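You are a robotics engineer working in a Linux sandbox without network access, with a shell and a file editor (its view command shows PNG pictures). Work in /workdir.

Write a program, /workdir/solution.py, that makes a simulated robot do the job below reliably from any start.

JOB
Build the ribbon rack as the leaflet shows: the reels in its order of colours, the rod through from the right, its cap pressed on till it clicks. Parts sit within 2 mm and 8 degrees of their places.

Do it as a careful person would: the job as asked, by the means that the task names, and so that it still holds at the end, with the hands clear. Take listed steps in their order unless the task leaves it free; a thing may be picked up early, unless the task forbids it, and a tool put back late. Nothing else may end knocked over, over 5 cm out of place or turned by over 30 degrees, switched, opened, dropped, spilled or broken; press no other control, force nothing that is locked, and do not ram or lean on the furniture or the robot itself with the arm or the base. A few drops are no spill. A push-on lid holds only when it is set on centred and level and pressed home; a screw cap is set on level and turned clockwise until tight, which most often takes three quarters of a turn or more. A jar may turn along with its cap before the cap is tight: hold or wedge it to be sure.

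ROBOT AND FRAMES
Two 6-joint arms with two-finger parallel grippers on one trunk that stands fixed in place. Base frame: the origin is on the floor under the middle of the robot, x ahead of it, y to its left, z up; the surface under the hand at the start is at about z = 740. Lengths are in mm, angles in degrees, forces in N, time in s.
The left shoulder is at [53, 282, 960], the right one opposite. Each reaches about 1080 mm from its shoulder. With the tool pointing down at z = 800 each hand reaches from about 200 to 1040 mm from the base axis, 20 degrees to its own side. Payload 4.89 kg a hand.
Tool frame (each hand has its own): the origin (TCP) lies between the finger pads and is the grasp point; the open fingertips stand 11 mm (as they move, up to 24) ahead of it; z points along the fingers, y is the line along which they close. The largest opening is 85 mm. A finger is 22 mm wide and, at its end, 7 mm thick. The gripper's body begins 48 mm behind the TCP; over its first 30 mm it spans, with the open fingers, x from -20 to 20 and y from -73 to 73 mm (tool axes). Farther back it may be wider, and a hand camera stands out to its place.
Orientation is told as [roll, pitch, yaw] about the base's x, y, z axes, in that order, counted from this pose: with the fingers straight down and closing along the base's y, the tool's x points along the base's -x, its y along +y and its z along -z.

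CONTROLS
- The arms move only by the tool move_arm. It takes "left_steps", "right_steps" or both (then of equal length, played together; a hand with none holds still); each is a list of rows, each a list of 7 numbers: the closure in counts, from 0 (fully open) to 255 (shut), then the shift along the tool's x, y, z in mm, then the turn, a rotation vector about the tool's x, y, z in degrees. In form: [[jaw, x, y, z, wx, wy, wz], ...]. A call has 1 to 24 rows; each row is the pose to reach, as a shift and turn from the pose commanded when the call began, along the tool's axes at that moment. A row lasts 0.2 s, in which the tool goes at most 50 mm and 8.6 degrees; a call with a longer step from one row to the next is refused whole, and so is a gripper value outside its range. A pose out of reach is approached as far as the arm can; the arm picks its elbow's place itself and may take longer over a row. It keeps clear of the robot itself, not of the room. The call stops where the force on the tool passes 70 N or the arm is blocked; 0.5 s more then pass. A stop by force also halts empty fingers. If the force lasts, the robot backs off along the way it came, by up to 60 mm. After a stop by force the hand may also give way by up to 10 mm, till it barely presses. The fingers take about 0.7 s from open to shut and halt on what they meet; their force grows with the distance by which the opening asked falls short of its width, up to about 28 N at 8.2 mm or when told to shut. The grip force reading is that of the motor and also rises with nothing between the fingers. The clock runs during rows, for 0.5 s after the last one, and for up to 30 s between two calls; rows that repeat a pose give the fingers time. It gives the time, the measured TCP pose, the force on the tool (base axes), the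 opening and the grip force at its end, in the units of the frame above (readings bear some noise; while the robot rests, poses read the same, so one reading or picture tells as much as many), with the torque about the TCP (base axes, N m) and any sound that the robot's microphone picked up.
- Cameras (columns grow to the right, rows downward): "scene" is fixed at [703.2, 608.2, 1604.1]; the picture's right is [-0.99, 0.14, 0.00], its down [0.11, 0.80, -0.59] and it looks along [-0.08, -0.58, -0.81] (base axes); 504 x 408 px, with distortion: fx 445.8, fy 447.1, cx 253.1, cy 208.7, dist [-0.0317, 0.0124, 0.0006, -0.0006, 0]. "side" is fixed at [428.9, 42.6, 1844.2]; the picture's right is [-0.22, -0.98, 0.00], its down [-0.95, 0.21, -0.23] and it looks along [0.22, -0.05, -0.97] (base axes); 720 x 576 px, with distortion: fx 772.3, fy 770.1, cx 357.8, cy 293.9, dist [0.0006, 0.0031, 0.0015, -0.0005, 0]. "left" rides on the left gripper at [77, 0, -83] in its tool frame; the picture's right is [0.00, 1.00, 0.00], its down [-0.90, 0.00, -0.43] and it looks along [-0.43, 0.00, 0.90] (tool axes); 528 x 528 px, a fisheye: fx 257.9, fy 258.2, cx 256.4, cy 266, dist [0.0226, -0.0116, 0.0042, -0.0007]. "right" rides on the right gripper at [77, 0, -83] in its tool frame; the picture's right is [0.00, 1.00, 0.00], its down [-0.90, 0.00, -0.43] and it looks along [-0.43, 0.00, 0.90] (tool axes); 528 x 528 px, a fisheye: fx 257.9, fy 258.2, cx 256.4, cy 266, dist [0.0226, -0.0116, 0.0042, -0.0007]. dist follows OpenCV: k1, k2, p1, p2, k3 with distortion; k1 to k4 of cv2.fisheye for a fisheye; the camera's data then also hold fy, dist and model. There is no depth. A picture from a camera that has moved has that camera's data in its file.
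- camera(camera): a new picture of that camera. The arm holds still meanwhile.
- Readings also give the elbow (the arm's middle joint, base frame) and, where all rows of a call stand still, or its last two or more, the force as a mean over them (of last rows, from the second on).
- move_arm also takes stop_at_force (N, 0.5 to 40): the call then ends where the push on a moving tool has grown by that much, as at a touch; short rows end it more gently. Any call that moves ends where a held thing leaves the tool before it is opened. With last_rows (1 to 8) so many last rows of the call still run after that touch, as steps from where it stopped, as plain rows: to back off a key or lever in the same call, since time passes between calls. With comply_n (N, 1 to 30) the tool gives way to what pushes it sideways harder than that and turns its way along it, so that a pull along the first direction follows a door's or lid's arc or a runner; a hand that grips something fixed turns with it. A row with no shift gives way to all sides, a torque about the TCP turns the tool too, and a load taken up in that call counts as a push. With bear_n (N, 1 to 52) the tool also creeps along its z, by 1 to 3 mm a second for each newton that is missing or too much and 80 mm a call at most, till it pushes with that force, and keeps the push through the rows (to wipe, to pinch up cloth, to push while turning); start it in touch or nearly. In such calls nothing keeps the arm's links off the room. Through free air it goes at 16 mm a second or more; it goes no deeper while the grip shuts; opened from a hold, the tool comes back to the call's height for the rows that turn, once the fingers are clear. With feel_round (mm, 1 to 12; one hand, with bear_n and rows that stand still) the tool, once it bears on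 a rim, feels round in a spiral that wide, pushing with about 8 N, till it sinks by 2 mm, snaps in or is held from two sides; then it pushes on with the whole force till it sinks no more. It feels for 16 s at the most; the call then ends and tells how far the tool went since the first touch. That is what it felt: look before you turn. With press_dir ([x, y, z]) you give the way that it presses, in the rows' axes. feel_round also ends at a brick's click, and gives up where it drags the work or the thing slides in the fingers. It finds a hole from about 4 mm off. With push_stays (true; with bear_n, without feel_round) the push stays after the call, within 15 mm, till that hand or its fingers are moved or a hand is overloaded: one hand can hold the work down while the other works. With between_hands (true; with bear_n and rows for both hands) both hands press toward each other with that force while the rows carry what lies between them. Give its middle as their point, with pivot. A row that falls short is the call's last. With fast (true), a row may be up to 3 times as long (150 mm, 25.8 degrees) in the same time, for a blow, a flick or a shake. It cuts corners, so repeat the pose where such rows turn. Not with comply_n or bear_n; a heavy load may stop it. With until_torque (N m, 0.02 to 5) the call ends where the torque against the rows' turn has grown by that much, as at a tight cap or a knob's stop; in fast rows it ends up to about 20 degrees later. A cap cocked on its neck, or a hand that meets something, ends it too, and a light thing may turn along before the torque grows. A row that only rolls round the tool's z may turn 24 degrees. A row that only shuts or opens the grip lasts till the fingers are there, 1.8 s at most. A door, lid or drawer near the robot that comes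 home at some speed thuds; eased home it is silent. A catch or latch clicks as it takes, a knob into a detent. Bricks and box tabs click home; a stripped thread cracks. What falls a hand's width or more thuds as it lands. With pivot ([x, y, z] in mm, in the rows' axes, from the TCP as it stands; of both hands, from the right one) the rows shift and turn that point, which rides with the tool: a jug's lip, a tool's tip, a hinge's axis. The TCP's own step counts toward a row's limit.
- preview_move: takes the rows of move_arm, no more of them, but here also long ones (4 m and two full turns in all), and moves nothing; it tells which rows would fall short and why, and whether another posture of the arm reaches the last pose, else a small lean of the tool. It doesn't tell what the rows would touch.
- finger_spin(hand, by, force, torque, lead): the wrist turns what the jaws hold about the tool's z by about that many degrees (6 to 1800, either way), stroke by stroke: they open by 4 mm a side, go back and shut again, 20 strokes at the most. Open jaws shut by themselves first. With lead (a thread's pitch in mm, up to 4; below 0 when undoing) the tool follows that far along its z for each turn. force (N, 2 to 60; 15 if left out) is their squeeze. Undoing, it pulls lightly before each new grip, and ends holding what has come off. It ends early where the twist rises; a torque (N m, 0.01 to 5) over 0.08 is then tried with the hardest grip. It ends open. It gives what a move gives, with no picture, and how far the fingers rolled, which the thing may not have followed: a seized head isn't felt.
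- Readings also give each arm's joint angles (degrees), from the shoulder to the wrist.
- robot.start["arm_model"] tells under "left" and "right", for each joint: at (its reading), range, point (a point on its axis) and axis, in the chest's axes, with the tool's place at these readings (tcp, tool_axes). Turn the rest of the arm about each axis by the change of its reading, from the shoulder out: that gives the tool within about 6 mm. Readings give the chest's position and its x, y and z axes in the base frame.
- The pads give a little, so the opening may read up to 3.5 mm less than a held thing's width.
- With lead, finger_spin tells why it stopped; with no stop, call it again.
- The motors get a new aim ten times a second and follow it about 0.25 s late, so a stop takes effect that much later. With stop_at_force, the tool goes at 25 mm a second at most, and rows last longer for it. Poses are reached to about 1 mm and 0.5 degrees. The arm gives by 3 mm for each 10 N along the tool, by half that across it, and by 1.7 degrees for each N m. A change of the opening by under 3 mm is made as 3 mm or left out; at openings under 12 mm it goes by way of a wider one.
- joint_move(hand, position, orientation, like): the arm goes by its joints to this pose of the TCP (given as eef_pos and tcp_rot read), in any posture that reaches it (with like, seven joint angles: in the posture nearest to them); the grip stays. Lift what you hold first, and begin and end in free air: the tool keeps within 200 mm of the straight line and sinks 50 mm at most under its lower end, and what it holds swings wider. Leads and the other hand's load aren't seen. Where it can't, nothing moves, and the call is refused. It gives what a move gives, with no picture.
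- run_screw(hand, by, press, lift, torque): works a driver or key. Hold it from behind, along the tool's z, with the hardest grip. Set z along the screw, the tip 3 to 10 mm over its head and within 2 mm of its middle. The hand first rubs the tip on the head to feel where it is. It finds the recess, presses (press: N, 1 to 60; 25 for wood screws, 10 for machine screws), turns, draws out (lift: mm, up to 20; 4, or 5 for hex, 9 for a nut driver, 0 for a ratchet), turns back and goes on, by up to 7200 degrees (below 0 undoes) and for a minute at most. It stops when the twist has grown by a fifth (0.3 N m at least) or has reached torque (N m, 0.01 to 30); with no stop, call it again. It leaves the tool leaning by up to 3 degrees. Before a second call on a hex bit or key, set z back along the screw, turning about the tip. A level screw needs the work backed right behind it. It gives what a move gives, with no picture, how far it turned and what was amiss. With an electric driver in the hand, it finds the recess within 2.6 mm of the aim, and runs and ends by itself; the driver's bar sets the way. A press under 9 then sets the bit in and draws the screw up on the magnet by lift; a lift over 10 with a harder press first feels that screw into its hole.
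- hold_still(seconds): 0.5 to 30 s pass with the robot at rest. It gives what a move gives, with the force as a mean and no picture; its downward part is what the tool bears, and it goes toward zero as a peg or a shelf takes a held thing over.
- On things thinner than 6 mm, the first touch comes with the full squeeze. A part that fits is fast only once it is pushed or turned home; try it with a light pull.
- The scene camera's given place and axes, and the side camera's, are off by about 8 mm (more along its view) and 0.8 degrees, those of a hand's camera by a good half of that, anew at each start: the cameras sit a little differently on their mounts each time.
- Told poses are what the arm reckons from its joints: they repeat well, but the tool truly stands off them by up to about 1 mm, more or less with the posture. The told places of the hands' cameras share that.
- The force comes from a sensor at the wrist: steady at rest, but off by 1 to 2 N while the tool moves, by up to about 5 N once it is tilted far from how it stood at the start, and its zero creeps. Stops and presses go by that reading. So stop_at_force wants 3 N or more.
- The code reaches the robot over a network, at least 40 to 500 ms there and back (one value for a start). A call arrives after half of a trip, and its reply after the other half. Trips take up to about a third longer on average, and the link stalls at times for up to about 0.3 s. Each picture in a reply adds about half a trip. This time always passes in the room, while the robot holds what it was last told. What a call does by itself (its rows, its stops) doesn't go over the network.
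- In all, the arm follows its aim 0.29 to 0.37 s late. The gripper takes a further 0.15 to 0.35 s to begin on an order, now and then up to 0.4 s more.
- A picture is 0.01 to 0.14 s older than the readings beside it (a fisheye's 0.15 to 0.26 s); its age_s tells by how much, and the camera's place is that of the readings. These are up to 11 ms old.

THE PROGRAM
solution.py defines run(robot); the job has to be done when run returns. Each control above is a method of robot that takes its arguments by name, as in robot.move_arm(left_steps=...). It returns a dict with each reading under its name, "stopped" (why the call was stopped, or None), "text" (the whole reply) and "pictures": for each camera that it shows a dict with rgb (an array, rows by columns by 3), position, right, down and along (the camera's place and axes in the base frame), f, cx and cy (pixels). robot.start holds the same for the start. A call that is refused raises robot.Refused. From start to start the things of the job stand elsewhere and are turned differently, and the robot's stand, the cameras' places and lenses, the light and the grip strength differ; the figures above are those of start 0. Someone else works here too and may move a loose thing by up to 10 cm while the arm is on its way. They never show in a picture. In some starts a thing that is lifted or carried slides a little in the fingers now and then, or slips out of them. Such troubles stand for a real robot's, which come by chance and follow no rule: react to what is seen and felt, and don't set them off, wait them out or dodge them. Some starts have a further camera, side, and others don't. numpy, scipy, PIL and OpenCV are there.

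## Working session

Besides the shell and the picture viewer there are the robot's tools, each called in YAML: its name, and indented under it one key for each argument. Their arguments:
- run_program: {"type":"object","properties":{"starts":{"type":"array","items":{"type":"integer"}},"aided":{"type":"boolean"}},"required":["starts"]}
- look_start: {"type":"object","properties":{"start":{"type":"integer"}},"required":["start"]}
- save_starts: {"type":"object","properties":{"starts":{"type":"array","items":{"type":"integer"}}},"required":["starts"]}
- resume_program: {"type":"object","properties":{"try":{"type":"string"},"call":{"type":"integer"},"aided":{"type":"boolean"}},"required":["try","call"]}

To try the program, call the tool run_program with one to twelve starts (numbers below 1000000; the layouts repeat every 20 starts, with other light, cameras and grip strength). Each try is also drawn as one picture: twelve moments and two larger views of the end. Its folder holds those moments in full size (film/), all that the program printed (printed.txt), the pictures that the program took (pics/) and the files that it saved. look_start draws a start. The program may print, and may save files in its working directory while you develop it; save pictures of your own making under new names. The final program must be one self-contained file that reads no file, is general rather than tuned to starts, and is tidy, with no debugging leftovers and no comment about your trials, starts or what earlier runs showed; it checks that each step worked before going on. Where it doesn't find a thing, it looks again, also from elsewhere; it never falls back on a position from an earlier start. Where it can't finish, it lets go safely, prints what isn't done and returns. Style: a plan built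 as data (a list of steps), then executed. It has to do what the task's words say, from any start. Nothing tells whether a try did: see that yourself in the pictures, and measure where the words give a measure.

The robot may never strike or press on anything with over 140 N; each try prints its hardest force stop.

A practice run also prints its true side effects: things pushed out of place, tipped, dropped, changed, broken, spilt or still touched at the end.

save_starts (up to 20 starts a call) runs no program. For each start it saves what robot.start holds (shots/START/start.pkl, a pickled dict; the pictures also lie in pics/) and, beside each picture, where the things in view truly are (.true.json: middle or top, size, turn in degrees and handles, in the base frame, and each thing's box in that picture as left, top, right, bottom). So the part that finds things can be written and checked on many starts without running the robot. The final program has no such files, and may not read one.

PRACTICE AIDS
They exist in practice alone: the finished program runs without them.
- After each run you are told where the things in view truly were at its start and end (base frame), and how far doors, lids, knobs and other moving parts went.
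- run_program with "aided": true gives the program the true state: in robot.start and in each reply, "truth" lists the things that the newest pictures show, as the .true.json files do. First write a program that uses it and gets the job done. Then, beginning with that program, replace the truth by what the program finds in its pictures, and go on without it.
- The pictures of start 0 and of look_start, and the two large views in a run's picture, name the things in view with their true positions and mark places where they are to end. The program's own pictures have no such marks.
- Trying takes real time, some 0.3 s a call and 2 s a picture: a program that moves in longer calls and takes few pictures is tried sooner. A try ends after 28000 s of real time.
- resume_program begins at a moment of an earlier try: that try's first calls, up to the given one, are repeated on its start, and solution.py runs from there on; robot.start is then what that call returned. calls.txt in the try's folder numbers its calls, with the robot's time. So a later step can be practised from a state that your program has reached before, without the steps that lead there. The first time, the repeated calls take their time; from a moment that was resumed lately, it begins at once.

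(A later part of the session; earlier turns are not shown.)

```bash
cd /workdir && cat src/20*.py src/30*.py
```

```text
# --------------------------------------------------------------------------
# The kit. Rack axes: x along the rod from left to right, y to the back, z up.
# Every part is drawn as it sits in the rack.
# --------------------------------------------------------------------------
PITCH = 31.8
AXIS_Y, AXIS_Z, ROD_Z = 13.0, 50.0, 49.4
SLOT_FLOOR, BASE_TOP, CRADLE_TOP = 8.0, 20.0, 36.0
CHEEK_X, CHEEK_FACE = 113.3, 117.8
PEG_X, PEG_Y, PEG_TOP = 90.0, -39.5, 30.0
ROD_LENGTH, KNOB_LENGTH, CAP_LENGTH = 254.0, 18.0, 22.0
HOLDER_SLOTS = [(46 * i - 69, 45 * j, 5) for i in range(4) for j in (-1, 1)]
ACROSS = turn(Z, 90)
EITHER_WAY = pose(), turn(Z, 180)


def base_shape():
    shape = Shape(4).box(-127, 127, -53, 53, 0, BASE_TOP)
    slots = [((i - 2.5) * PITCH, 2.9) for i in range(6)] + [(-CHEEK_X, 4.9), (CHEEK_X, 4.9)]
    for x, half in slots:
        shape.mark(rectangle(x - half, x + half, AXIS_Y - 24.4, AXIS_Y + 24.4), BASE_TOP)
    for bay, side in itertools.product(range(-3, 4), (1, -1)):
        wedge = np.array([(8.2, BASE_TOP), (24, BASE_TOP), (24, CRADLE_TOP - 0.2)])[::side]
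        shape.prism(wedge * (side, 1) + (AXIS_Y, 0), bay * PITCH - 12, bay * PITCH + 12, ALONG_X,
                    lowest=BASE_TOP + 0.1)
    for x in (-PEG_X, PEG_X):
        shape.prism(arc(2.7, (x, PEG_Y), step=30), BASE_TOP, PEG_TOP, rims=(False, True))
    return shape.done()


def add_plate(shape, thickness, height, at=(0, 0, 0)):
    frame = pose(at) @ ALONG_X
    outline = np.vstack([[(-24.07, 0), (24.07, 0)], arc(24.07, (0, height - 24), 0, 180)])
    shape.prism(outline, -thickness / 2, thickness / 2, frame)
    for side in (1, -1):
        shape.mark(arc(4.75, (0, 42), step=30), side * thickness / 2, side, frame)
    return shape


def reel_shape():
    shape = Shape(4).prism(arc(25.6), -9.8, 9.8, ALONG_X)
    for side in (1, -1):
        shape.prism(arc(27), *sorted((9.8 * side, 11 * side)), ALONG_X, rims=(side < 0, side > 0), ribs=False)
        shape.mark(arc(11, step=20), side * 11, side, ALONG_X)
        shape.mark(arc(6, step=30), side * 11, side, ALONG_X)
    return shape.done()


def reel_skin():
    """Points on a reel's ribbon and on the coloured parts of its faces."""
    rings = [(25.7, x) for x in (-6, -3, 0, 3, 6)] + list(itertools.product((15, 19, 23), (-11.1, 11.1)))
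    return np.array([(x, *point) for radius, x in rings for point in arc(radius)])


def cap_shape():
    shape = Shape().prism(arc(11.1, step=15), 2 - CAP_LENGTH, 0, ALONG_X, rims=(False, True))
    shape.prism(arc(9, step=15), -CAP_LENGTH, 2 - CAP_LENGTH, ALONG_X, rims=(True, False), ribs=False)
    return shape.mark(arc(4.2, step=30), 0, 1, ALONG_X).done()


def knob_shape():
    shape = Shape().prism(arc(11, step=15), 0, KNOB_LENGTH - 2, ALONG_X, rims=(True, False))
    return shape.prism(arc(9, step=15), KNOB_LENGTH - 2, KNOB_LENGTH, ALONG_X, rims=(False, True), ribs=False).done()


def rod_shape():
    shape = knob_shape()
    shape.spacing, shape.gleaming = 6, True
    shape.prism(arc(4, step=22.5), 6 - ROD_LENGTH, 0, ALONG_X, rims=(False, False))
    shape.prism(arc(1.5, step=60), -ROD_LENGTH, 6 - ROD_LENGTH, ALONG_X, rims=(True, False), ribs=False)
    return shape.done()


def ruler_shape():
    shape = Shape(4).box(-100, 100, -9, 9, 0, 10)
    for x, (z, up) in itertools.product((-PEG_X, PEG_X), ((10, 1), (0, -1))):
        shape.mark(arc(3.5, (x, 0), step=20), z, up)
    return shape.done()


def holder_shape(plates=()):
    shape = Shape(5).box(-90, 90, -80, 80, 0, 15)
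    for at in plates:
        add_plate(shape, 6, 68, at)
    return shape.done()


def stand_shape():
    shape = Shape(5).box(-91, 91, -12, 12, 0, 4)
    for x, y in itertools.product((-85, 85), (-8.2, 8.2)):
        shape.box(x - 6, x + 6, y - 3.8, y + 3.8, 4, 22)
    return shape.done()


def room_shape():
    """The leaflet on its easel, the wall and the sill, from the middle of the leaflet's foot."""
    across = pose(axes=np.array([X, Z, -Y]).T)
    shape = Shape(10)
    for z in np.arange(0, 260, 26):
        step = np.array([(0.57 * z, z), (195, z), (195, z + 26), (0.57 * (z + 26), z + 26)])
        shape.prism(step, -210, 210, across, ribs=False)
    shape.spacing = 60
    return shape.box(195, 400, -700, 700, 0, 900).box(135, 200, -700, 700, 255, 380).done()


def fingertip(opening):
    """How far the fingertips stand ahead of the TCP."""
    return float(np.interp(opening, (0, 13, 35, 53, 70, 85), (24, 24.3, 23.3, 20.7, 16.5, 11)))


@functools.lru_cache(maxsize=None)
def gripper_shape(opening, camera=True):
    tip, g = fingertip(opening), opening / 2
    shape = Shape(4)
    for side in (1, -1):
        def mirrored(points):
            return (np.array(points, float) * (side, 1))[::side]
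        shape.spacing = 3
        shape.prism(mirrored(rectangle(g, g + 7, tip - 38, tip)), -11, 11, ALONG_X)
        shape.prism(mirrored(rectangle(g + 7, g + 13.5, tip - 42, tip - 7)), -8, 8, ALONG_X)
        shape.spacing = 5
        linkage = cv2.convexHull(np.float32([(g + 1, tip - 38), (g + 13, tip - 38), (g + 34, tip - 44),
                                             (70, -72), (70, -96), (7, -96), (7, -64)]))[:, 0]
        shape.prism(mirrored(linkage), -19, 19, ALONG_X)
    shape.prism(np.array([(-43, -103), (43, -103), (43, -80), (22, -47), (-22, -47), (-43, -80)]), -16, 16, ALONG_X)
    shape.spacing = 7
    shape.box(-57, -28, -19, 19, -122, -82)
    if camera:
        across = pose(axes=np.array([X, Z, -Y]).T)
        housing = np.array([(37, -130), (76, -118), (102, -106), (92, -84), (72, -70), (37, -116)])
        shape.prism(housing, -14, 14, across)
    shape.spacing = 12
    return shape.prism(arc(39, step=20), -200, -102).done()


# Colour ranges against the table's: (red over blue), (green over both), (lightness), as logarithms.
PAINTS = {
    "table": ((-0.22, 0.17), (-0.07, 0.07), (-0.9, 0.6)),
    "paper": ((0.15, 0.55), (-0.08, 0.1), (0.08, 2)),
    "wood": ((0.4, 1.7), (-0.05, 0.22), (-1.3, 2)),
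    "pale": ((0.4, 1.15), (-0.02, 0.17), (-0.9, 2)),
    "dark": ((0.38, 1.5), (-0.2, 0.05), (-3, -0.05)),
    "brass": ((0.35, 1.8), (0.04, 0.5), (-0.7, 2)),
}
WHITE = 0.28                        # white's red over blue, against the table's
RIBBONS = {"red": -26, "orange": 4, "yellow": 27, "green": 90, "blue": -175, "purple": -112, "pink": -52}  # hues

# How far a fit may shift (mm) and turn (degrees) a pose along each axis.
RESTING = np.array([4, 4, 0.5, 0.2, 0.2, 4])
LOOSE = np.array([4, 4, 4, 6, 6, 6])
PINCHED = np.array([4, 0.8, 4, 1.5, 8, 1.5])
SETTLED = np.array([1, 1, 0.5, 0.2, 0.2, 0.5])
CLAMPED = np.array([4, 0.01, 4, 0.01, 8, 0.01])
BEDDED = np.array([4, 0.8, 4, 0.5, 1, 0.5])
SEATED = np.array([2, 0.4, 0.4, 0.6, 0.8, 0.8])
SLOTTED = np.array([1, 4, 4, 6, 2, 1])


@dataclass(eq=False)
class Pinch:
    """A way to take a part: the pads close along the y axis of a frame that lies in it."""
    width: float
    face: tuple                     # x and z ranges over which the pads can bear
    holds: list                     # x, z and how far the fingertips reach past there; the best first
    onto: list                      # the poses in which a part that is held so is put down
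    frame: np.ndarray = field(default_factory=pose)
    flips: tuple = (0, 180)         # turns of the tool about its own axis
    slack: int = 18                 # how much wider than the part the fingers open to take it

    @property
    def wide(self):
        return min(85, self.width + self.slack)

    @property
    def loose(self):
        return self.width + 6


@dataclass(eq=False)
class Kind:
    shape: Shape
    rests: list                     # the poses in which it can lie on a table, the usual one first
    pinches: list = ()              # the first one suits its seat; the others get it out of awkward places
    painted: tuple = (0,)           # which of its solids show its paint
    round: bool = False             # the same all round its x axis
    twins: tuple = (pose(),)        # the ways round in which it is the same
    approach: tuple = (0, 0, 20)    # from its seat to where it is lined up
    leans: tuple = (0,)             # angles about its x at which it can go in
    short: float = 1.0              # it may be let go this far short of its seat
    track: tuple = (0,)             # how far along the rod from its seat it may be found
    play: float = 0.0               # and how far from it it still counts as seated
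    sway: tuple = (0,)              # angles at which it may lean in its slot
    slip: np.ndarray = field(default_factory=lambda: PINCHED)       # its leeway in the fingers
    bulk: Shape = None              # what of it no other part can pass through
    filling: np.ndarray = field(init=False)

    def __post_init__(self):
        self.bulk, self.filling = self.bulk or self.shape, self.shape.filling(self.painted)


def lying(height, tilt=90):
    return pose((0, 0, height)) @ turn(Y, -tilt)


def rolled(height, roll=90):
    return pose((0, 0, height)) @ turn(X, roll)


def plate_kind(thickness, height, grips):
    half, middle = thickness / 2, height / 2
    flat, erect, on_edge = lying(half), pose(), rolled(24)
    pinches = [Pinch(48, (-half, half, 1, height - 24), [(0, z, 5) for z in grips], [flat, erect]),
               Pinch(height, (-half, half, -6, 6), [(0, 0, 5), (0, 0, 1)], [flat], rolled(middle)),
               Pinch(thickness, (-24, 24, 0, height - 8), [(0, middle, 0), (0, middle, -12)], [erect, on_edge], ACROSS)]
    return Kind(add_plate(Shape(), thickness, height).done(), [flat, erect, on_edge], pinches, twins=EITHER_WAY,
                approach=(0, 0, 44), short=6, play=1, sway=(0, -2, 2, -4, 4))


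def reel_kind():
    flat, on_rim = lying(11), lying(27, 0)
    pinches = [Pinch(54, (-11, 11, 0, 0), [(0, 0, 12), (0, 0, 7)], [flat, on_rim]),
               Pinch(22, (-19, 19, -19, 19), [(0, 0, 4), (0, 0, -8)], [on_rim], ACROSS)]
    return Kind(reel_shape(), [flat, on_rim], pinches, round=True, twins=EITHER_WAY, approach=(0, 0, 72), short=7,
                track=(0, -1.5, 1.5, -3, 3), play=2.5)


def rod_kind():
    in_stand, on_top = lying(20, 0), lying(11, 1.6)
    pinches = [Pinch(8, (-240, -2, 0, 0), [(x, 0, 10) for x in (-58, -72, -90)], [on_top], flips=(0,)),
               Pinch(8, (-240, -2, 0, 0), [(x, 0, 8) for x in (-105, -125, -80, -150, -45, -25)], [on_top])]
    return Kind(rod_shape(), [in_stand, on_top], pinches, round=True, approach=(ROD_LENGTH + 12, 0, 0),
                leans=(0, 20, -20), short=121, track=range(0, 200, 3), play=1, slip=CLAMPED, bulk=knob_shape())


def cap_kind():
    rests = [lying(0, -90), lying(11, 0), lying(CAP_LENGTH)]
    pinches = [Pinch(22, (-20, 0, 0, 0), [(-13, 0, 8), (-13, 0, 4)], rests),
               Pinch(22, (-7, 7, -7, 7), [(0, 0, 6), (0, 0, 1)], rests[1:2], shifted(ACROSS, -11 * X))]
    return Kind(cap_shape(), rests, pinches, round=True, approach=(-28, 0, 0), leans=(0, 20, -20), short=10,
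                track=range(0, -16, -2), play=1, slip=BEDDED)


def ruler_kind():
    toppling, overturned = [rolled(16, 45)], tuple(rolled(10, 180) @ way for way in EITHER_WAY)
    pinches = [Pinch(18, (-95, 95, 0.5, 10), [(x, 9, 5) for x in (0, -30, 30)], [pose()]),
               Pinch(10, (-95, 95, -9, 9), [(x, 0, 0) for x in (0, -30, 30)], toppling, rolled(5))]
    return Kind(ruler_shape(), [pose(), rolled(9)], pinches, twins=EITHER_WAY + overturned,
                approach=(0, 0, 22), leans=(0, 5, -5), short=6.5)


BASE = Kind(base_shape(), [pose()], [Pinch(48, (-12, 12, 21, 35), [(0, 28, 6)], [pose()], pose(AXIS_Y * Y))])
CHEEK = plate_kind(9, 78, (38, 42, 34, 24, 14))
DIVIDER = plate_kind(5, 66, (35, 38, 31, 24, 14))
PLATES = CHEEK, DIVIDER
REEL, ROD, CAP, RULER = reel_kind(), rod_kind(), cap_kind(), ruler_kind()
FULL_HOLDER = Kind(holder_shape(HOLDER_SLOTS), [pose()], painted=range(1, 9))
HOLDER = Kind(holder_shape(), [pose()])
STAND = Kind(stand_shape(), [pose()])
ROOM = Kind(room_shape(), [pose()])
REEL_SKIN = reel_skin()


@dataclass(eq=False)
class Thing:
    name: str
    kind: Kind
    paint: str = None
    pose: np.ndarray = None         # where it is, or was last seen
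    leeway: np.ndarray = None       # how it is free to move there; None while it is lost
    home: np.ndarray = None         # its place in the rack, from when its turn has come
    seat: np.ndarray = None         # just how it sits there, once it does
    spurned: list = field(default_factory=list)     # tool poses with which taking it has failed

    @property
    def shape(self):
        return self.kind.shape

    @property
    def middle(self):
        return place(self.pose, self.shape.middle)


# --------------------------------------------------------------------------
# Vision: fisheye views, fitting shapes to their edges, searching for parts
# --------------------------------------------------------------------------
CAMERA = pose((77, 0, -83)) @ turn(Y, -25.45) @ turn(Z, 90)
GAMMA = 2.2
SURE, LIKELY = 1.15, 0.9            # merits of a fit


def sample(image, pixels, how=cv2.INTER_LINEAR):
    """The image's values at an array of pixel positions; 0 outside."""
    flat = pixels.reshape(-1, 2).astype(np.float32)
    padded = np.pad(flat, ((0, -len(flat) % 512 + 512), (0, 0))).reshape(-1, 512, 2)
    values = cv2.remap(image, padded, None, how)
    return values.reshape(-1, *image.shape[2:])[:len(flat)].reshape(pixels.shape[:-1] + image.shape[2:])


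def hue_of(tones):
    """Hue and depth of colours."""
    warm, green = tones[..., 0] - WHITE, 1.15 * tones[..., 1]
    return np.degrees(np.arctan2(green, warm)), np.hypot(warm, green)


def nearest_edges(image, pixels, normals, span):
    """Offset and strength of the best edge along each normal."""
    steps = np.arange(-span - 1, span + 1.01, 0.5)
    along = normals[:, ::-1] * (1, -1)
    line = pixels[:, None] + steps[:, None] * normals[:, None]
    lines = line + np.array([-1, 0, 1])[:, None, None, None] * along[:, None]
    profile = sample(image, lines, cv2.INTER_CUBIC).mean(0)
    seen = 255 * np.maximum(profile, 0) ** (1 / GAMMA)
    slope, strength = (norm(p[:, 2:] - p[:, :-2], axis=2) for p in (profile, seen))
    peaks = (slope[:, 1:-1] >= slope[:, :-2]) & (slope[:, 1:-1] >= slope[:, 2:])
    merit = strength[:, 1:-1] * peaks * np.exp(-(steps[2:-2] / span) ** 2)
    rows, best = np.arange(len(pixels)), merit.argmax(1) + 1
    before, top, after = (slope[rows, best + k] for k in (-1, 0, 1))
    offset = steps[best + 1] + (before - after) / (4 * (before - 2 * top + after) - 1e-9)
    contrast = strength[rows, best] * 150 / (seen[rows, best + 1].mean(1) + 50)
    return np.clip(offset, -span, span), contrast * (merit.max(1) > 0)


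class Camera:
    """Where a hand's camera was for one picture, and how its lens draws."""

    def __init__(self, hand, picture):
        axes = np.array([picture["right"], picture["down"], picture["along"]], float).T
        self.hand = hand
        self.told = pose(hand.reading("eef_pos"), Rotation.from_matrix(axes).as_matrix() @ CAMERA[:3, :3].T)
< truncated lines 329-470 >
....shown(guess.shape, guess.pose, hiders)
            if not len(index):
                continue
            own = slice(first_view + 3 * v, first_view + 3 * v + 3)
            frame = shifted(view.frame, total[own])
            points = place(guess.pose, guess.shape.points[index])
            pixels = view.project(points, frame)
            slopes = np.stack([view.project(points + 0.01 * e, frame) - pixels for e in np.eye(3)], 2) * 100
            along = np.einsum("nij,nj->ni", slopes, guess.shape.tangents[index] @ guess.pose[:3, :3].T)
            normals = unit(along[:, ::-1] * (1, -1))
            offset, contrast = view.edges_at(pixels, normals, span, guess.shape.shiny[index])
            pull = np.einsum("ni,nij->nj", normals, slopes)
            rows = np.zeros((len(index), len(prior)))
            rows[:, 6 * k:6 * k + 3] = pull @ guess.axes
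            rows[:, 6 * k + 3:6 * k + 6] = np.radians(np.cross(points - guess.pivot, pull)) @ guess.axes
            rows[:, own] = -pull
            trust = np.clip((contrast - 3) / 12, 0, 1) * np.clip(norm(along, axis=1), 0, 1)
            blocks.append((rows, offset, trust, contrast, np.full(len(index), k)))
        if not blocks:
            return
        rows, offset, trust, contrast, owner = (np.concatenate(column) for column in zip(*blocks))
        step = np.zeros(len(prior))
        for scale in np.geomspace(span / 2, span / 5, 6):
            weight = trust / (1 + ((offset - rows @ step) / scale) ** 2) ** 2 / 0.5 ** 2
            system = rows.T @ (rows * weight[:, None]) + np.diag(prior)
            step = np.linalg.solve(system, rows.T @ (weight * offset) - prior * total)
        total += step
        matched = (np.abs(offset - rows @ step) < 0.7) & (contrast > 5)
        for k, guess in enumerate(guesses):
            shift, spin = step[6 * k:6 * k + 6].reshape(2, 3) @ guess.axes.T
            guess.pose = pose(guess.pivot + shift, rotation(spin)) @ shifted(guess.pose, -guess.pivot)
            guess.pivot = guess.pivot + shift
            guess.support = int(matched[owner == k].sum())
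            guess.quality = guess.support / max(np.sum(owner == k), 20)


class TableMap:
    """Pictures laid flat on a level plane: rows along x, columns along y."""
    CELL, ORIGIN, SIZE = 2.0, np.array([100.0, -860.0]), (560, 860)

    @classmethod
    def of(cls, views, images, height):
        strips = []
        for cells in np.array_split(np.indices(cls.SIZE, np.int16).transpose(1, 2, 0), 16):
            points = np.dstack([cells * cls.CELL + cls.ORIGIN, np.full(cells.shape[:2], TABLE + height)])
            total, weights = 0, 1e-3
            for view, image in zip(views, images):
                pixels = view.project(points)
                weight = sample(view.open, pixels) * (300 / norm(points - view.eye, axis=2)) ** 6
                total, weights = total + weight * sample(image, pixels), weights + weight
            strips.append(np.float32(total / weights))
        return np.vstack(strips)

    @classmethod
    def area(cls, x0, x1, y0, y1):
        mask = np.zeros(cls.SIZE, bool)
        (r0, c0), (r1, c1) = np.maximum((np.array([[x0, y0], [x1, y1]]) - cls.ORIGIN) / cls.CELL, 0).astype(int)
        mask[r0:r1, c0:c1] = True
        return mask

    @classmethod
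    def cells(cls, points):
        """Column and row under each point."""
        return ((points[..., :2] - cls.ORIGIN) / cls.CELL)[..., ::-1].round()

    @classmethod
    def widened(cls, values, mm):
        size = 2 * int(mm / cls.CELL) + 1
        return cv2.dilate(values, cv2.getStructuringElement(cv2.MORPH_ELLIPSE, (size, size)))

    @classmethod
    def mean(cls, values, length, width):
        size = int(width / cls.CELL) | 1, int(length / cls.CELL) | 1
        return cv2.boxFilter(values, -1, size, borderType=cv2.BORDER_CONSTANT)

    @classmethod
    def peaks(cls, values, count, apart, least=-np.inf):
        values, found = values.copy(), []
        while len(found) < count and values.max() > least:
            row, column = np.unravel_index(values.argmax(), values.shape)
            found.append(np.array([row, column]) * cls.CELL + cls.ORIGIN)
            cv2.circle(values, (int(column), int(row)), int(apart / cls.CELL), -1e9, -1)
        return found


class Search:
    """Looks for one thing in some views, where the known things don't explain them."""

    def __init__(self, thing, views, known):
        self.kind, self.views = thing.kind, views
        self.others = [(t.shape, t.pose) for t in known]
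        self.chance = np.random.default_rng(1)
        self.evidence, self.novel = [], []
        for view in views:
            taken = np.zeros(view.open.shape, bool)
            lines = np.ones(view.open.shape, np.float32)
            for other in known:
                taken |= view.cover(other.shape, other.pose, 2)
                index = other.shape.outline(place(inverse(other.pose), view.eye))
                for pixel in view.project(place(other.pose, other.shape.points[index])):
                    cv2.circle(lines, tuple(int(round(c)) for c in pixel), 3, 0.35, -1)
            foreign = 1 - view.likeness("table")
            painted = view.likeness(thing.paint) if thing.paint else foreign
            suits = np.where(taken, 0.5 * painted - 0.3, 1.4 * foreign + 0.6 * painted - 1) * view.open
            self.evidence.append(cv2.GaussianBlur(suits, (0, 0), 1.5))
            self.novel.append(lines[..., None])
        stride = len(self.kind.shape.points) // 700 + 1
        self.some = self.chance.permutation(len(self.kind.shape.points))[::stride]

    def spots(self, area, count):
        """The likeliest places within an area of the table map."""
        filling = self.kind.filling
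        size = np.sort(np.ptp(filling, axis=0))
        height = min(place(rest, filling)[:, 2].mean() for rest in self.kind.rests)
        votes = TableMap.of(self.views, [np.maximum(e, 0) for e in self.evidence], height)
        votes = TableMap.mean(votes * area, size[1], size[1])
        return TableMap.peaks(votes, count, max(size[1], 30), 0.06)

    def score(self, poses, blur, chosen):
        """How well each of some poses suits the colours and edges of the chosen views."""
        edges = {v: self.views[v].edge_field(blur) * self.novel[v] for v in chosen}
        return np.concatenate([self.agreement(poses[i:i + 100], edges) for i in range(0, len(poses), 100)])

    def agreement(self, poses, fields):
        shape, some = self.kind.shape, self.some
        axes, origins = poses[:, :3, :3], poses[:, :3, 3]
        total, seen = np.zeros(len(poses)), np.zeros(len(poses))
        for v, edge_field in fields.items():
            view = self.views[v]
            pixels = view.project(self.kind.filling @ axes.transpose(0, 2, 1) + origins[:, None])
            seen += sample(view.open, pixels).mean(1)
            total += 0.5 * sample(self.evidence[v], pixels).mean(1)
            eyes = np.einsum("nij,ni->nj", axes, view.eye - origins)
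            f1, f2 = (eyes @ n[some].T - np.sum(n[some] * shape.points[some], 1) for n in (shape.n1, shape.n2))
            owner, index = np.nonzero(np.where(shape.sharp[some], np.maximum(f1, f2) > 15, f1 * f2 < 0))
            points = np.einsum("nij,nj->ni", axes[owner], shape.points[some[index]]) + origins[owner]
            pixels = view.project(points)
            ahead = points + np.einsum("nij,nj->ni", axes[owner], shape.tangents[some[index]])
            dx, dy = unit(view.project(ahead) - pixels).T
            edges = sample(edge_field, pixels)
            alike = edges[:, 0] * (dy * dy - dx * dx) - edges[:, 1] * 2 * dx * dy
            total += np.bincount(owner, alike, len(poses)) / (np.bincount(owner, None, len(poses)) + 5)
        return total / np.maximum(seen, 0.8 * len(fields))

    def hue(self, at):
        """The hue of a reel's deepest colours, leaving out what is hidden or overexposed."""
        tones = [np.zeros((1, 3))]
        for view in (self.views[v] for v in self.best_views(at[:3, 3], 3)):
            points = place(at, REEL_SKIN)
            for shape, where in [(REEL.shape, at)] + self.others:
                back = inverse(where)
                points = points[~shape.hides(place(back, points), place(back, view.eye))]
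            pixels = view.project(points)
            sound = (sample(view.rgb, pixels).max(1) < 245) & (sample(view.open, pixels) > 0.9)
            tones.append(sample(view.tones, pixels)[sound])
        tones = np.vstack(tones)
        depth = hue_of(tones)[1]
        return hue_of(np.median(tones[depth >= np.percentile(depth, 60)], 0))[0]

    def jitter(self, poses, mm, degrees, leeway, axes=np.eye(3)):
        """Poses shifted and turned at random, along those axes that have leeway."""
        shift, spin = (self.chance.normal(0, size, (len(poses), 3)) * (free > 2) @ axes.T
                       for size, free in ((mm, leeway[:3]), (degrees, leeway[3:])))
        centre = self.kind.filling.mean(0)
        out = poses.copy()
        out[:, :3, :3] = Rotation.from_rotvec(spin, degrees=True).as_matrix() @ poses[:, :3, :3]
        out[:, :3, 3] += shift + (poses[:, :3, :3] - out[:, :3, :3]) @ centre
        return out

    def best_views(self, point, count):
        ring = point + np.c_[arc(30, step=45), np.zeros(8)]
        merit = [sample(v.open, v.project(ring)).mean() ** 2 / norm(v.eye - point) for v in self.views]
        return [v for v in np.argsort(merit)[::-1][:count] if merit[v] >= 0.5 * max(merit)]

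    def at(self, spot, rests):
        """The best fit near a spot: in one of the rests, or in any pose if there are none."""
        centre = self.kind.filling.mean(0)
        spread = np.ptp(self.kind.filling, axis=0).max() / 7 + 2
        chosen = self.best_views(np.r_[spot, TABLE + 20], 3)
        if rests:
            seeds = [on_table(*spot, yaw) @ shifted(rest, -place(rest, centre) * (1, 1, 0))
                     for rest in rests for yaw in range(0, 360, 3)]
            return self.climb(self.jitter(np.array(seeds * 6), spread, 2, RESTING), chosen, spread, 8, 20, RESTING)
        seeds = np.tile(pose(np.r_[spot, TABLE + 40] - centre), (5000, 1, 1))
        return self.climb(self.jitter(seeds, np.array([spread, spread, 22]), 300, LOOSE), chosen, spread, 20, 20, LOOSE)

    def near(self, at, mm, degrees, leeway, axes=np.eye(3)):
        """The best fit close to a pose."""
        seeds = self.jitter(np.tile(at, (500, 1, 1)), mm, min(degrees, 200 / self.kind.shape.radius), leeway, axes)
        guess = self.climb(seeds, range(len(self.views)), mm / 2, 4, 4, leeway, axes, at)
        guess.pose = rolled_like(guess.pose, at) if self.kind.round else guess.pose
        return guess

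    def below(self, at):
        """The best fit of a thing that has dropped from a pose without tumbling."""
        height = place(at, self.kind.shape.corners)[:, 2].min() - TABLE
        seeds = np.array([shifted(at, (up - height) * Z) for up in self.chance.uniform(0, 45, 1500)])
        chosen = self.best_views(np.r_[at[:2, 3], TABLE + 20], 3)
        return self.climb(self.jitter(seeds, np.array([10, 10, 0]), 8, LOOSE), chosen, 6, 8, 8, LOOSE)

    def tipped(self, seat):
        """The best fit of a plate that has tipped over within the plane of its slot."""
        seeds = self.jitter(np.tile(seat, (2000, 1, 1)), 12, 300, SLOTTED, seat[:3, :3])
        guess = self.climb(seeds, self.best_views(seat[:3, 3], 3), 5, 10, 8, SLOTTED, seat[:3, :3])
        return replace(guess, leeway=LOOSE)

    def climb(self, seeds, chosen, spread, count, apart, leeway, axes=np.eye(3), expected=None):
        """Improves the best few of some poses by trial, then by fitting."""
        shape = self.kind.shape
        scores = self.score(seeds, 3, chosen)
        climbers, marks = [], shape.middle + np.array([[0, 0, 0], [40, 0, 0], [0, 0, 40 * (not self.kind.round)]])
        for seed in seeds[np.argsort(-scores)]:
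            if all(norm(place(seed, marks) - place(c, marks), axis=1).max() > apart for c in climbers):
                climbers.append(seed)
            if len(climbers) == count:
                break
        climbers = np.array(climbers)
        for mm in np.geomspace(spread, 0.5, int(np.log(2 * spread) * np.sum(leeway > 2) / 1.5) + 2):
            trials = self.jitter(np.repeat(climbers, 30, 0), mm, np.degrees(mm / shape.radius), leeway, axes)
            trials[::30] = climbers
            scores = self.score(trials, 3 if mm > 2 else 1, chosen).reshape(-1, 30)
            climbers = trials.reshape(-1, 30, 4, 4)[np.arange(len(climbers)), scores.argmax(1)]
        starts = [*climbers[np.argsort(-scores.max(1))[:3]]] + ([] if expected is None else [expected])
        guesses = [Guess(shape, start, leeway, axes) for start in starts]
        for guess in guesses:
            fit([self.views[v] for v in chosen], [guess], self.others, (4, 3, 2, 1.5))
            guess.merit = self.score(guess.pose[None], 1, chosen)[0] + guess.quality
        return max(guesses, key=lambda g: g.merit - (0 if expected is None else gap(g.pose, expected)[0] / 60))


def calibrate(hands, views, base, known):
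    """Fits the cameras' mountings and the hands' offsets to views of the base; gives the base's pose."""
    corners, sightings = BASE.shape.corners[::5], []
    for view in views:
        guess = Search(base, [view], known).near(base.pose, 5, 1, LOOSE)
        if guess.quality > 0.55:
            sightings.append((view.camera, view.project(place(guess.pose, corners))))
    if any(sum(camera.hand is hand for camera, _ in sightings) < 3 for hand in hands):
        raise Setback("the base does not show well enough to calibrate the cameras")
    leeway = np.r_[20, 20, 5, np.tile([5, 5, 5, 0.5, 0.5, 0.5, 0.6, 0.6, 0.6], len(hands))]

    def adopt(values):
        for hand, own in zip(hands, values[3:].reshape(-1, 9)):
            hand.mount, hand.offset = nudged(pose(), own[:6]), own[6:]
        return on_table(*(base.pose[:2, 3] + values[:2]), heading(base.pose) + values[2])

    def misfit(values):
        points = place(adopt(values), corners)
        errors = [(camera.project(points) - pixels).ravel() / np.sqrt(len(corners) / 8) for camera, pixels in sightings]
        return np.concatenate(errors + [0.4 * values / leeway])

    result = least_squares(misfit, np.zeros(len(leeway)), loss="soft_l1", f_scale=0.4)
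    return adopt(result.x)


def find_table(views):
    """Middle of the table top, and middle of the leaflet's foot."""
    blue = TableMap.of(views, [2 * v.likeness("table") - 1 for v in views], 0)
    paper = TableMap.of(views, [2 * v.likeness("paper") - 1 for v in views], 0)
    middle, = TableMap.peaks(TableMap.mean(blue, 800, 1200), 1, 0)
    strip = TableMap.mean(paper - blue, 20, 420)
    rise = np.roll(strip, -5, 0) - np.roll(strip, 5, 0)
    foot, = TableMap.peaks(rise * TableMap.area(middle[0], middle[0] + 330, middle[1] - 300, middle[1] + 300), 1, 0)
    return middle, foot
```

```bash
cd /workdir && sed -n 38,195p src/30*.py
```

```text
    return np.clip(offset, -span, span), contrast * (merit.max(1) > 0)


class Camera:
    """Where a hand's camera was for one picture, and how its lens draws."""

    def __init__(self, hand, picture):
        axes = np.array([picture["right"], picture["down"], picture["along"]], float).T
        self.hand = hand
        self.told = pose(hand.reading("eef_pos"), Rotation.from_matrix(axes).as_matrix() @ CAMERA[:3, :3].T)
        self.focal = np.array([picture["f"], picture["fy"]])
        self.centre = np.array([picture["cx"], picture["cy"]])
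        self.lens = np.asarray(picture["dist"], float)

    @property
    def tool(self):
        return shifted(self.told, self.hand.offset)

    @property
    def frame(self):
        return self.tool @ CAMERA @ self.hand.mount

    @property
    def eye(self):
        return self.frame[:3, 3]

    def project(self, points, frame=None):
        local = place(inverse(self.frame if frame is None else frame), points)
        radius = np.hypot(local[..., 0], local[..., 1]) + 1e-9
        angle = np.arctan2(radius, local[..., 2])
        bent = angle * np.polyval(np.r_[self.lens[::-1], 1], np.minimum(angle, 1.5) ** 2)
        return local[..., :2] * (bent / radius)[..., None] * self.focal + self.centre


class View(Camera):
    """One picture of a hand's camera."""

    def __init__(self, hand, picture):
        super().__init__(hand, picture)
        self.camera, self.rgb = Camera(hand, picture), np.asarray(picture["rgb"])
        self.opening = round(hand.width)
        self.linear = cv2.GaussianBlur((self.rgb / np.float32(255)) ** GAMMA, (0, 0), 0.6)
        self.fields = {}

    def cover(self, shape, at, grown=0):
        """A mask of the pixels that a shape takes up."""
        mask = np.zeros(self.rgb.shape[:2], np.uint8)
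        share = np.linspace(0, 1, 5)[:, None, None]
        for hull in shape.hulls:
            ends = np.roll(hull, 1, 0), np.roll(hull, len(hull) // 2, 0)
            points = np.vstack([hull + share * (end - hull) for end in ends]).reshape(-1, 3)
            pixels = self.project(place(at, points)).round().astype(np.int32)
            if norm(pixels - self.centre, axis=1).min() < 300:
                cv2.fillConvexPoly(mask, cv2.convexHull(pixels), 1)
        return cv2.dilate(mask, np.ones((2 * grown + 1,) * 2, np.uint8)) > 0

    def open(self):
        """1 where the picture shows the room rather than the fingers or the lens's rim."""
        rows, columns = np.indices(self.rgb.shape[:2])
        inside = np.hypot(columns - self.centre[0], rows - self.centre[1]) < 255
        inside[:6] = inside[-6:] = inside[:, :6] = inside[:, -6:] = False
        fingers = self.cover(gripper_shape(self.opening, False), self.tool, 5)
        return (inside & ~fingers).astype(np.float32)

    def tones(self):
        """Log colour of each pixel against the table's."""
        red, green, blue = np.log(255 * self.linear ** (1 / GAMMA) + 4).transpose(2, 0, 1)
        tones = np.dstack([red - blue, green - (red + blue) / 2, (red + green + blue) / 3])
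        seen = tones[::3, ::3][self.open[::3, ::3] > 0]
        seen = seen[(np.abs(seen[:, 1]) < 0.1) & (seen[:, 2] > 3.7)]
        bluish = seen[seen[:, 0] <= min(np.percentile(seen[:, 0], 8) + 0.2, -0.06)]
        return tones - (np.median(bluish, 0) if len(bluish) > 200 else np.float32([-WHITE, 0, 5]))

    def tints(self):
        """The picture without its light and shade, so that highlights leave no edges."""
        return self.linear - self.linear.mean(2, keepdims=True) + np.float32(0.15)

    def likeness(self, paint):
        """0 to 1 for each pixel: how well it suits the paint."""
        if paint in RIBBONS:
            hue, depth = hue_of(self.tones)
            return np.clip(np.minimum(2 - np.abs(wrap(hue - RIBBONS[paint])) / 10, 10 * depth - 0.5), 0, 1)
        low, high = np.float32(PAINTS[paint]).T
        inside = np.minimum(self.tones - low, high - self.tones) / np.float32([0.1, 0.05, 0.2])
        return np.clip(0.5 + inside.min(2), 0, 1)

    def edge_field(self, blur):
        """Strength times doubled direction of the picture's edges."""
        if blur not in self.fields:
            picture = 40 * np.log(255 * self.linear ** (1 / GAMMA) + 25)
            gx, gy = (cv2.Sobel(picture, cv2.CV_32F, *order) / 8 for order in ((1, 0), (0, 1)))
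            doubled = np.dstack([(gx * gx - gy * gy).sum(2), 2 * (gx * gy).sum(2)])
            doubled *= (self.open / (np.hypot(doubled[..., 0], doubled[..., 1]) + 2.5))[..., None]
            self.fields[blur] = cv2.GaussianBlur(doubled, (0, 0), blur) * np.float32(0.75 + blur / 4)
        return self.fields[blur]

    def shown(self, shape, at, others):
        """Indices of a shape's edge samples that nothing hides here."""
        index = shape.outline(place(inverse(at), self.eye))
        pixels = self.project(place(at, shape.points[index]))
        index = index[(norm(pixels - self.centre, axis=1) < 245) & (pixels.min(1) > 8)]
        fingers = gripper_shape(self.opening, False), self.tool, 1.5
        for other, where, grown in [fingers] + [(*entry, 0.2) for entry in others]:
            back = inverse(where)
            points = place(back @ at, shape.points[index])
            index = index[~other.hides(points, place(back, self.eye), grown)]
        return index

    def edges_at(self, pixels, normals, span, shiny):
        """Offset and strength of the edges near some pixels; polished metal goes by tint where it can."""
        offset, contrast = nearest_edges(self.linear, pixels, normals, span)
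        if shiny.any():
            tinted = nearest_edges(self.tints, pixels, normals, span)
            offset, contrast = np.where(shiny & (tinted[1] > 5), tinted, (offset, contrast))
        return offset, contrast


@dataclass
class Guess:
    """A shape's pose, with its leeway in mm and degrees along the given axes."""
    shape: Shape
    pose: np.ndarray
    leeway: np.ndarray
    axes: np.ndarray = field(default_factory=lambda: np.eye(3))
    pivot: np.ndarray = None
    quality: float = 0.0
    support: int = 0
    merit: float = 0.0

    def __post_init__(self):
        if self.pivot is None:
            self.pivot = place(self.pose, self.shape.middle)

    @property
    def likely(self):
        return self.merit > LIKELY or (self.quality > 0.52 and self.support > 60)


def fit(views, guesses, others=(), spans=(5, 3, 2, 1.5)):
    """Moves the guesses till their edges lie on the pictures' edges."""
    first_view = 6 * len(guesses)
    leeway = [g.leeway for g in guesses] + [np.full(3 * len(views), 0.3 if len(views) > 1 else 1e-3)]
    prior = np.concatenate(leeway) ** -2.0
    total = np.zeros(len(prior))
    for span in spans:
        blocks = []
        for (v, view), (k, guess) in itertools.product(enumerate(views), enumerate(guesses)):
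            hiders = list(others) + [(g.shape, g.pose) for g in guesses if g is not guess]
            index = view.shown(guess.shape, guess.pose, hiders)
            if not len(index):
                continue
            own = slice(first_view + 3 * v, first_view + 3 * v + 3)
            frame = shifted(view.frame, total[own])
            points = place(guess.pose, guess.shape.points[index])
            pixels = view.project(points, frame)
```

```bash
cd /workdir && cat src/80*.py src/90*.py
```

```text
# --------------------------------------------------------------------------
# The steps. Each one checks its own result and raises Setback if it is wrong.
# --------------------------------------------------------------------------
LIGHT_GUARD = 4.0                   # N, less than it takes to shove the full rack
HARDEST_PRESS = 52.0                # N on the cap
CLOSEST_PRESS = 294.0               # mm between the hands; any closer, and there is no cap between them


def spot(bench, thing, views):
    """Finds a thing that lies in its usual way."""
    guesses = bench.search(thing, views, thing.kind.rests[:1])
    if guesses and guesses[0].merit > SURE:
        bench.note(thing, guesses[0].pose)
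    else:
        bench.find(thing)


def survey(bench):
    """Finds the table and the kit, and calibrates the hands' cameras on the base."""
    things = bench.things
    for thing in things.values():
        thing.pose, thing.leeway = thing.pose if thing is bench.room else None, None
    views = bench.overview()
    middle, foot = find_table(views)
    bench.table = middle[0] - 390, foot[0] + 170, middle[1] - 585, middle[1] + 585
    bench.note(bench.room, on_table(*foot, 0))
    spot(bench, bench.base, views)
    angles = (-80, 25), (-35, 50), (0, 5), (45, 35), (90, 15)
    close = (bench.look_at(hand, bench.base.middle, 230, yaw if hand is bench.right else -yaw, slant)
             for hand in (bench.right, bench.left) for yaw, slant in angles)
    bench.note(bench.base, calibrate(bench.hands, close, bench.base, [bench.room]))

    full = Thing("holder", FULL_HOLDER, "wood")
    spot(bench, full, views)
    bench.note(things["holder"], full.pose)
    sort_plates(bench, [full.pose @ pose(slot) for slot in HOLDER_SLOTS], views)
    sort_reels(bench, views)
    spot(bench, things["ruler"], views)
    spot(bench, things["rod"], views)
    rod = things["rod"].pose
    bench.note(things["stand"], on_table(*place(rod, (-116, 0, 0))[:2], heading(rod)))
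    spot(bench, things["cap"], views)


def sort_plates(bench, slots, views):
    """The two darkest plates in the holder are the cheeks."""
    search = Search(Thing("plate", DIVIDER), views, [])

    def lightness(slot):
        top = place(slot, np.c_[np.zeros(12), arc(14, (0, 48), step=30)])
        return np.median([sample(views[v].tones, views[v].project(top))[:, 2] for v in search.best_views(top[0], 3)])

    slots = sorted(slots, key=lightness)
    for kind, own in ((CHEEK, slots[:2]), (DIVIDER, slots[2:])):
        plates = [thing for thing in bench.things.values() if thing.kind is kind]
        for plate, slot in zip(plates, sorted(own, key=lambda slot: slot[1, 3])):
            bench.note(plate, slot, LOOSE)


def sort_reels(bench, views):
    """Finds the reels by their shape, then tells them apart by hue."""
    any_reel, found = Thing("reel", REEL), []
    for guess in bench.search(any_reel, views, REEL.rests[:1]):
        if guess.merit > SURE and all(gap(guess.pose, other)[0] > 40 for other in found):
            found.append(guess.pose)
    search, colours = Search(any_reel, views, []), list(RIBBONS)
    errors = np.array([[search.hue_error(at, colour) for at in found] for colour in colours])
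    for c, f in zip(*linear_sum_assignment(errors ** 2)):
        bench.note(bench.things[f"{colours[c]} reel"], found[f])
    for colour in colours:
        if bench.things[f"{colour} reel"].leeway is None:
            bench.find(bench.things[f"{colour} reel"])


def well_placed(at):
    return abs(wrap(heading(at) + 90)) < 20 and 500 < at[0, 3] < 790 and abs(at[1, 3]) < 160 and at[2, 2] > 0.999


def face_base(bench):
    """Stands the base with its pegs toward the robot, where both hands reach both of its ends."""
    base = bench.base
    if well_placed(base.pose):
        return
    skyline = bench.skyline(base)
    footprint = np.array(list(itertools.product(np.linspace(-1, 1, 27), np.linspace(-1, 1, 11), [0])))

    def crowding(at):
        return sum(weight * sample(skyline, TableMap.cells(place(at, footprint * (127 + margin, 53 + margin, 0)))).any()
                   for margin, weight in ((0, 1e4), (15, 150), (35, 80)))

    places = itertools.starmap(on_table, itertools.product(range(520, 760, 15), range(-135, 136, 15), (-102, -90, -78)))
    goal = min(places, key=lambda at: crowding(at) + gap(at, on_table(640, 0, -90))[0] + 5 * abs(heading(at) + 90))
    errand = BASE.pinches[0], [goal], 18 * Z
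    grip = take(bench, base, *errand)
    if grip:
        set_down(bench, grip.hand, goal)
    else:
        move_aside(bench, base, lambda at: choose_grip(bench, base, at, *errand))
    if not well_placed(base.pose):
        raise Setback("the base does not face the robot")


def hand_for(bench, x):
    return bench.right if x > 0 else bench.left


def rack_views(bench, x):
    """Pictures of the rack about a place along it, from the front and from above."""
    x = np.clip(x, -80, 80)
    target, ahead = place(bench.base.pose, (x, AXIS_Y, AXIS_Z)), heading(bench.base.pose) + 90
    views = [bench.look_at(hand_for(bench, x), target, 215, ahead + yaw, slant)
             for yaw, slant in ((x / 5, 50), (0, 8))]
    bench.sight(bench.base, views, 2, 1)
    return views


def is_seated(bench, thing, views):
    """Looks whether a part is in its seat, with more pictures where the given ones leave a doubt."""
    if not (views and bench.shows_in_rack(thing, views) and sits(bench, thing)):
        if not bench.shows_in_rack(thing, rack_views(bench, thing.home[0, 3])):
            bench.lose(thing)
    seated = thing.leeway is not None and sits(bench, thing)
    thing.seat = inverse(bench.base.pose) @ thing.pose if seated else None
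    return seated


def check_seat(bench, thing, views=None):
    if not is_seated(bench, thing, views):
        bench.done.discard(thing.name)
        raise Setback(f"the {thing.name} does not sit in its place")


def leaning(bench, thing):
    """A plate that has jammed aslant in its slot would stand in the way of the reels to come."""
    only_plates = all(part.kind in PLATES for part in bench.riders(bench.base))
    return only_plates and seat_error(bench, thing)[1] > 2


def seat_part(bench, thing):
    """Sets a cheek, a divider, a reel or the ruler into the base."""
    if sits(bench, thing, (4, 4, 4)) and is_seated(bench, thing, None) and not leaning(bench, thing):
        return
    for _ in range(3):
        grip = fetch(bench, thing)
        let_in(bench, grip)
        thing.pose = bench.base.pose @ thing.home
        views = [release(bench, grip.hand, LOOSE)]
        bench.sight(bench.base, views, 2, 1)
        check_seat(bench, thing, views)
        if not leaning(bench, thing):
            return


def thirds(parts):
    """The middle of each third of the rack, and the parts that belong there."""
    return [(x, [part for part in parts if abs(part.home[0, 3] - x) < 41]) for x in (-80, 0, 80)]


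def inspect(bench):
    """Looks the whole rack over; the step of a part that is amiss comes due again."""
    for x, parts in thirds(bench.riders(bench.base)):
        views = rack_views(bench, x)
        for part in parts:
            check_seat(bench, part, views)
            if leaning(bench, part):
                bench.done.discard(part.name)


def rack_x(bench, at):
    return (inverse(bench.base.pose) @ at)[0, 3]


def watch_rod(bench, hand):
    """Pictures of the rod's way in, by the hand that holds it and by the other one."""
    mouth = place(bench.base.pose, (CHEEK_FACE + 30, AXIS_Y, AXIS_Z))
    ahead, watcher = heading(bench.base.pose) + 90, bench.other(hand)
    views = [bench.look_at(watcher, mouth, 220, ahead + yaw, slant) for yaw, slant in ((-40, 20), (-15, 62))]
    return views + [hand.look()]


def tip_inside(bench, rod):
    x, y, z = place(inverse(bench.base.pose) @ rod.pose, -ROD_LENGTH * X)
    return -200 < x < CHEEK_FACE + 3 and np.hypot(y - AXIS_Y, z - AXIS_Z) < 14


def feed_rod(bench, grip):
    """Leads the held rod through the holes as far as the fingers can go; the other hand watches the base."""
    hand, rod, watcher = grip.hand, grip.hand.load, bench.other(grip.hand)
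    stages = np.linspace(ROD_LENGTH - 15, grip.short, 4)
    for nudge in 2 * NUDGES:
        out = min(ROD.approach[0], rack_x(bench, rod.pose) - CHEEK_FACE + 8)
        line_up(bench, grip, (out, *nudge), lambda: watch_rod(bench, hand))
        bench.look_at(watcher, place(bench.base.pose, (-50, 0, 30)), 240, heading(bench.base.pose) + 80, 45)
        aims, before = [tool_at(bench, grip, (stage, *nudge)) for stage in stages if stage < out], bench.base.pose
        for aim in aims:
            stopped = hand.move(aim, mm=5, guard=LIGHT_GUARD)
            bench.sight(bench.base, [watcher.look()], 5, 1)
            if stopped or not close_by(before, bench.base.pose, 3, 1):
                break
        else:
            return
    raise Setback("the rod does not pass the holes")


def upright(bench, hand, x, z):
    """The tool pointing down over the rod's axis, with the camera toward the middle of the rack."""
    outward = 1 if hand is bench.right else -1
    return bench.base.pose @ pose((x, AXIS_Y, z), np.diag([-outward, outward, -1.0]))


def pusher(bench, hand, x):
    """The tool's pose with the side of the shut fingers at x on the rod's axis."""
    return upright(bench, hand, x, AXIS_Z + fingertip(0) - 11) @ pose(-11 * X)


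def push_knob(bench):
    """The right hand's shut fingers push the rod's knob up to the cheek, and stay behind it."""
    hand, rod = bench.right, bench.things["rod"]
    hand.set_jaw(0)
    bench.travel(hand, pusher(bench, hand, rack_x(bench, rod.pose) + KNOB_LENGTH + 12))
    hand.move(pusher(bench, hand, CHEEK_FACE + KNOB_LENGTH - 1.5), mm=4, guard=LIGHT_GUARD)
    rod.pose = bench.base.pose @ pose((rack_x(bench, hand.tool) - 11 - KNOB_LENGTH, AXIS_Y, ROD_Z))


def step_back(bench, hand):
    """Draws pushing fingers back from the rack's end and lifts them."""
    back = hand.tool @ pose(-10 * X)
    hand.move(back, shifted(back, 60 * Z), mm=15)


def thread_rod(bench, rod):
    """Leads the rod in from the right and pushes it home."""
    if not sits(bench, rod, (ROD.short + 10, 2, 3)):
        grip = fetch(bench, rod, [bench.right])
        hand = grip.hand
        if tip_inside(bench, rod):
            hand.move(tool_at(bench, grip, (rack_x(bench, rod.pose) - CHEEK_FACE, 0, 0)), mm=3)
        else:
            bench.travel(hand, tool_at(bench, grip, ROD.approach))
        try:
            feed_rod(bench, grip)
        except Setback:
            if hand.load:
                depth = CHEEK_FACE + ROD.approach[0] - rack_x(bench, rod.pose)
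                hand.move(shifted(hand.tool, max(0, depth) * rod.pose[:3, 0]), mm=5)
            raise
        release(bench, hand, LOOSE)
    push_knob(bench)
    step_back(bench, bench.right)
    check_seat(bench, rod)


def start_cap(bench, cap):
    """Takes the cap and slips it over the rod's tip, with the other hand behind the knob."""
    grip = fetch(bench, cap, [bench.left])
    bench.travel(grip.hand, tool_at(bench, grip, CAP.approach))
    push_knob(bench)
    bench.right.backing = True
    for nudge in 2 * NUDGES:
        line_up(bench, grip, np.add(CAP.approach, (0, *nudge)))
        grip.hand.move(tool_at(bench, grip, (-grip.short, *nudge)), mm=2.5, guard=GUARD)
        if seat_error(bench, cap)[0][0] > -CAP.short:
            return release(bench, grip.hand, LOOSE)
        grip.hand.move(tool_at(bench, grip, (CAP.approach[0], *nudge)), mm=5)
    raise Setback("the cap does not go over the rod")


def squeeze(bench):
    """Both hands' shut fingers close in on cap and knob till the cap clicks, then draw back."""
    link, axis = bench.left.link, bench.base.pose[:3, 0]

    def advance(mm):
        link.call("move_arm", **{f"{hand.side}_steps": [[SHUT, mm, 0, 0, 0, 0, 0]] * 2 for hand in bench.hands})
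        return np.subtract(bench.right.reading("force"), bench.left.reading("force")) @ axis / 2

    unloaded, gone = advance(-2), 0
    while not link.clicked and gone < 26 and gap(bench.left.tool, bench.right.tool)[0] > CLOSEST_PRESS:
        gone += 0.8
        if abs(advance(0.8) - unloaded) > HARDEST_PRESS:
            break
    advance(-gone - 5)


def press_cap(bench, cap):
    """Sets the cap on the rod's left end and presses it on till it clicks."""
    hand = bench.left
    if sits(bench, cap, (CAP.short + 3, 1, 1)):
        push_knob(bench)
        bench.right.backing = True
    else:
        start_cap(bench, cap)
    if not bench.shows_in_rack(cap, rack_views(bench, -CHEEK_X)):
        bench.lose(cap)
        raise Setback("the cap has not stayed on the rod")
    hand.set_jaw(0)
    bench.travel(hand, pusher(bench, hand, rack_x(bench, cap.pose) - CAP_LENGTH - 10))
    hand.move(pusher(bench, hand, -CHEEK_FACE - CAP_LENGTH), mm=2.5, guard=3)
    squeeze(bench)
    bench.right.backing = False
    for pressing in bench.hands:
        step_back(bench, pressing)
    check_seat(bench, cap)
    if not hand.link.clicked:
        raise Setback("the cap has not clicked")


def slide(bench, part):
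    """Takes a reel, or the cap with the rod, by its rim and slides it along the axis to its place."""
    hand, width = hand_for(bench, part.home[0, 3]), part.kind.pinches[0].width
    beside, height = -19 * (part.kind is CAP), AXIS_Z + fingertip(width) - 9
    tool = upright(bench, hand, rack_x(bench, part.pose) + beside, height)
    hand.set_jaw(width + 12)
    bench.travel(hand, shifted(tool, 45 * Z))
    if not hand.move(tool, mm=5, guard=GUARD):
        hand.fingers(width - 3)
        hand.move(upright(bench, hand, part.home[0, 3] + beside, height + 0.4), mm=1)
        hand.fingers(width + 10)
    hand.move(shifted(hand.tool, 45 * Z), mm=20)


def centre_parts(bench):
    """Brings back the rod and the reels where threading and pressing have shifted them."""
    for x, parts in thirds([thing for thing in bench.things.values() if thing.kind in (CAP, REEL)]):
        for _ in range(5):
            views = rack_views(bench, x)
            astray = [p for p in parts if bench.shows_in_rack(p, views) and abs(seat_error(bench, p)[0][0]) > 1.1]
            if not astray:
                break
            for part in reversed(astray):
                slide(bench, part)
        else:
            raise Setback(f"the {astray[0].name} does not stay in its place")


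# --------------------------------------------------------------------------
# The plan, in the leaflet's order
# --------------------------------------------------------------------------
@dataclass
class Step:
    title: str                      # for a part, its name
    action: callable
    seat: np.ndarray = None         # the part's place in the rack


PLAN = [
    Step("finding the kit", survey),
    Step("standing the base", face_base),
    Step("left cheek", seat_part, pose((-CHEEK_X, AXIS_Y, SLOT_FLOOR))),
    Step("right cheek", seat_part, pose((CHEEK_X, AXIS_Y, SLOT_FLOOR))),
    *(Step(f"divider {n}", seat_part, pose(((n - 3.5) * PITCH, AXIS_Y, SLOT_FLOOR))) for n in range(1, 7)),
    Step("the check before the reels", inspect),
    *(Step(f"{colour} reel", seat_part, pose(((n - 3) * PITCH, AXIS_Y, AXIS_Z))) for n, colour in enumerate(RIBBONS)),
    Step("the check before the rod", inspect),
    Step("rod", thread_rod, pose((CHEEK_FACE, AXIS_Y, ROD_Z))),
    Step("cap", press_cap, pose((-CHEEK_FACE - 1.7, AXIS_Y, ROD_Z))),
    Step("ruler", seat_part, pose((0, PEG_Y, BASE_TOP))),
    Step("centring rod and reels", centre_parts),
]
ATTEMPTS = 12


def free_hands(bench):
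    for hand in bench.hands:
        hand.backing = False
        hand.move(shifted(hand.tool, max(0, TABLE + 140 - hand.tool[2, 3]) * Z), mm=25)
    for hand in bench.hands:
        if hand.load:
            put_away(bench, hand)


def recover(bench):
    """After a setback: lifts the hands, empties the fingers and finds what is lost."""
    free_hands(bench)
    if PLAN[0].title in bench.done:
        for thing in bench.things.values():
            if thing.leeway is None:
                bench.find(thing)


def withdraw(bench):
    with contextlib.suppress(Setback):
        free_hands(bench)
    for hand in bench.hands:
        with contextlib.suppress(Setback):
            bench.park(hand)


def carry_out(bench, step):
    if step.seat is None:
        step.action(bench)
    else:
        bench.things[step.title].home = step.seat
        step.action(bench, bench.things[step.title])
    bench.done.add(step.title)


def run(robot):
    bench, setbacks, troubled = Bench(robot), collections.Counter(), False
    while due := [step for step in PLAN if step.title not in bench.done]:
        if setbacks[due[0].title] == ATTEMPTS:
            break
        try:
            if troubled:
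                recover(bench)
            carry_out(bench, due[0])
            troubled = False
        except Setback as setback:
            print(f"{due[0].title}: {setback}")
            setbacks[due[0].title] += 1
            troubled = True
    withdraw(bench)
    print("not done: " + ", ".join(step.title for step in due) if due else "the rack is built")
```

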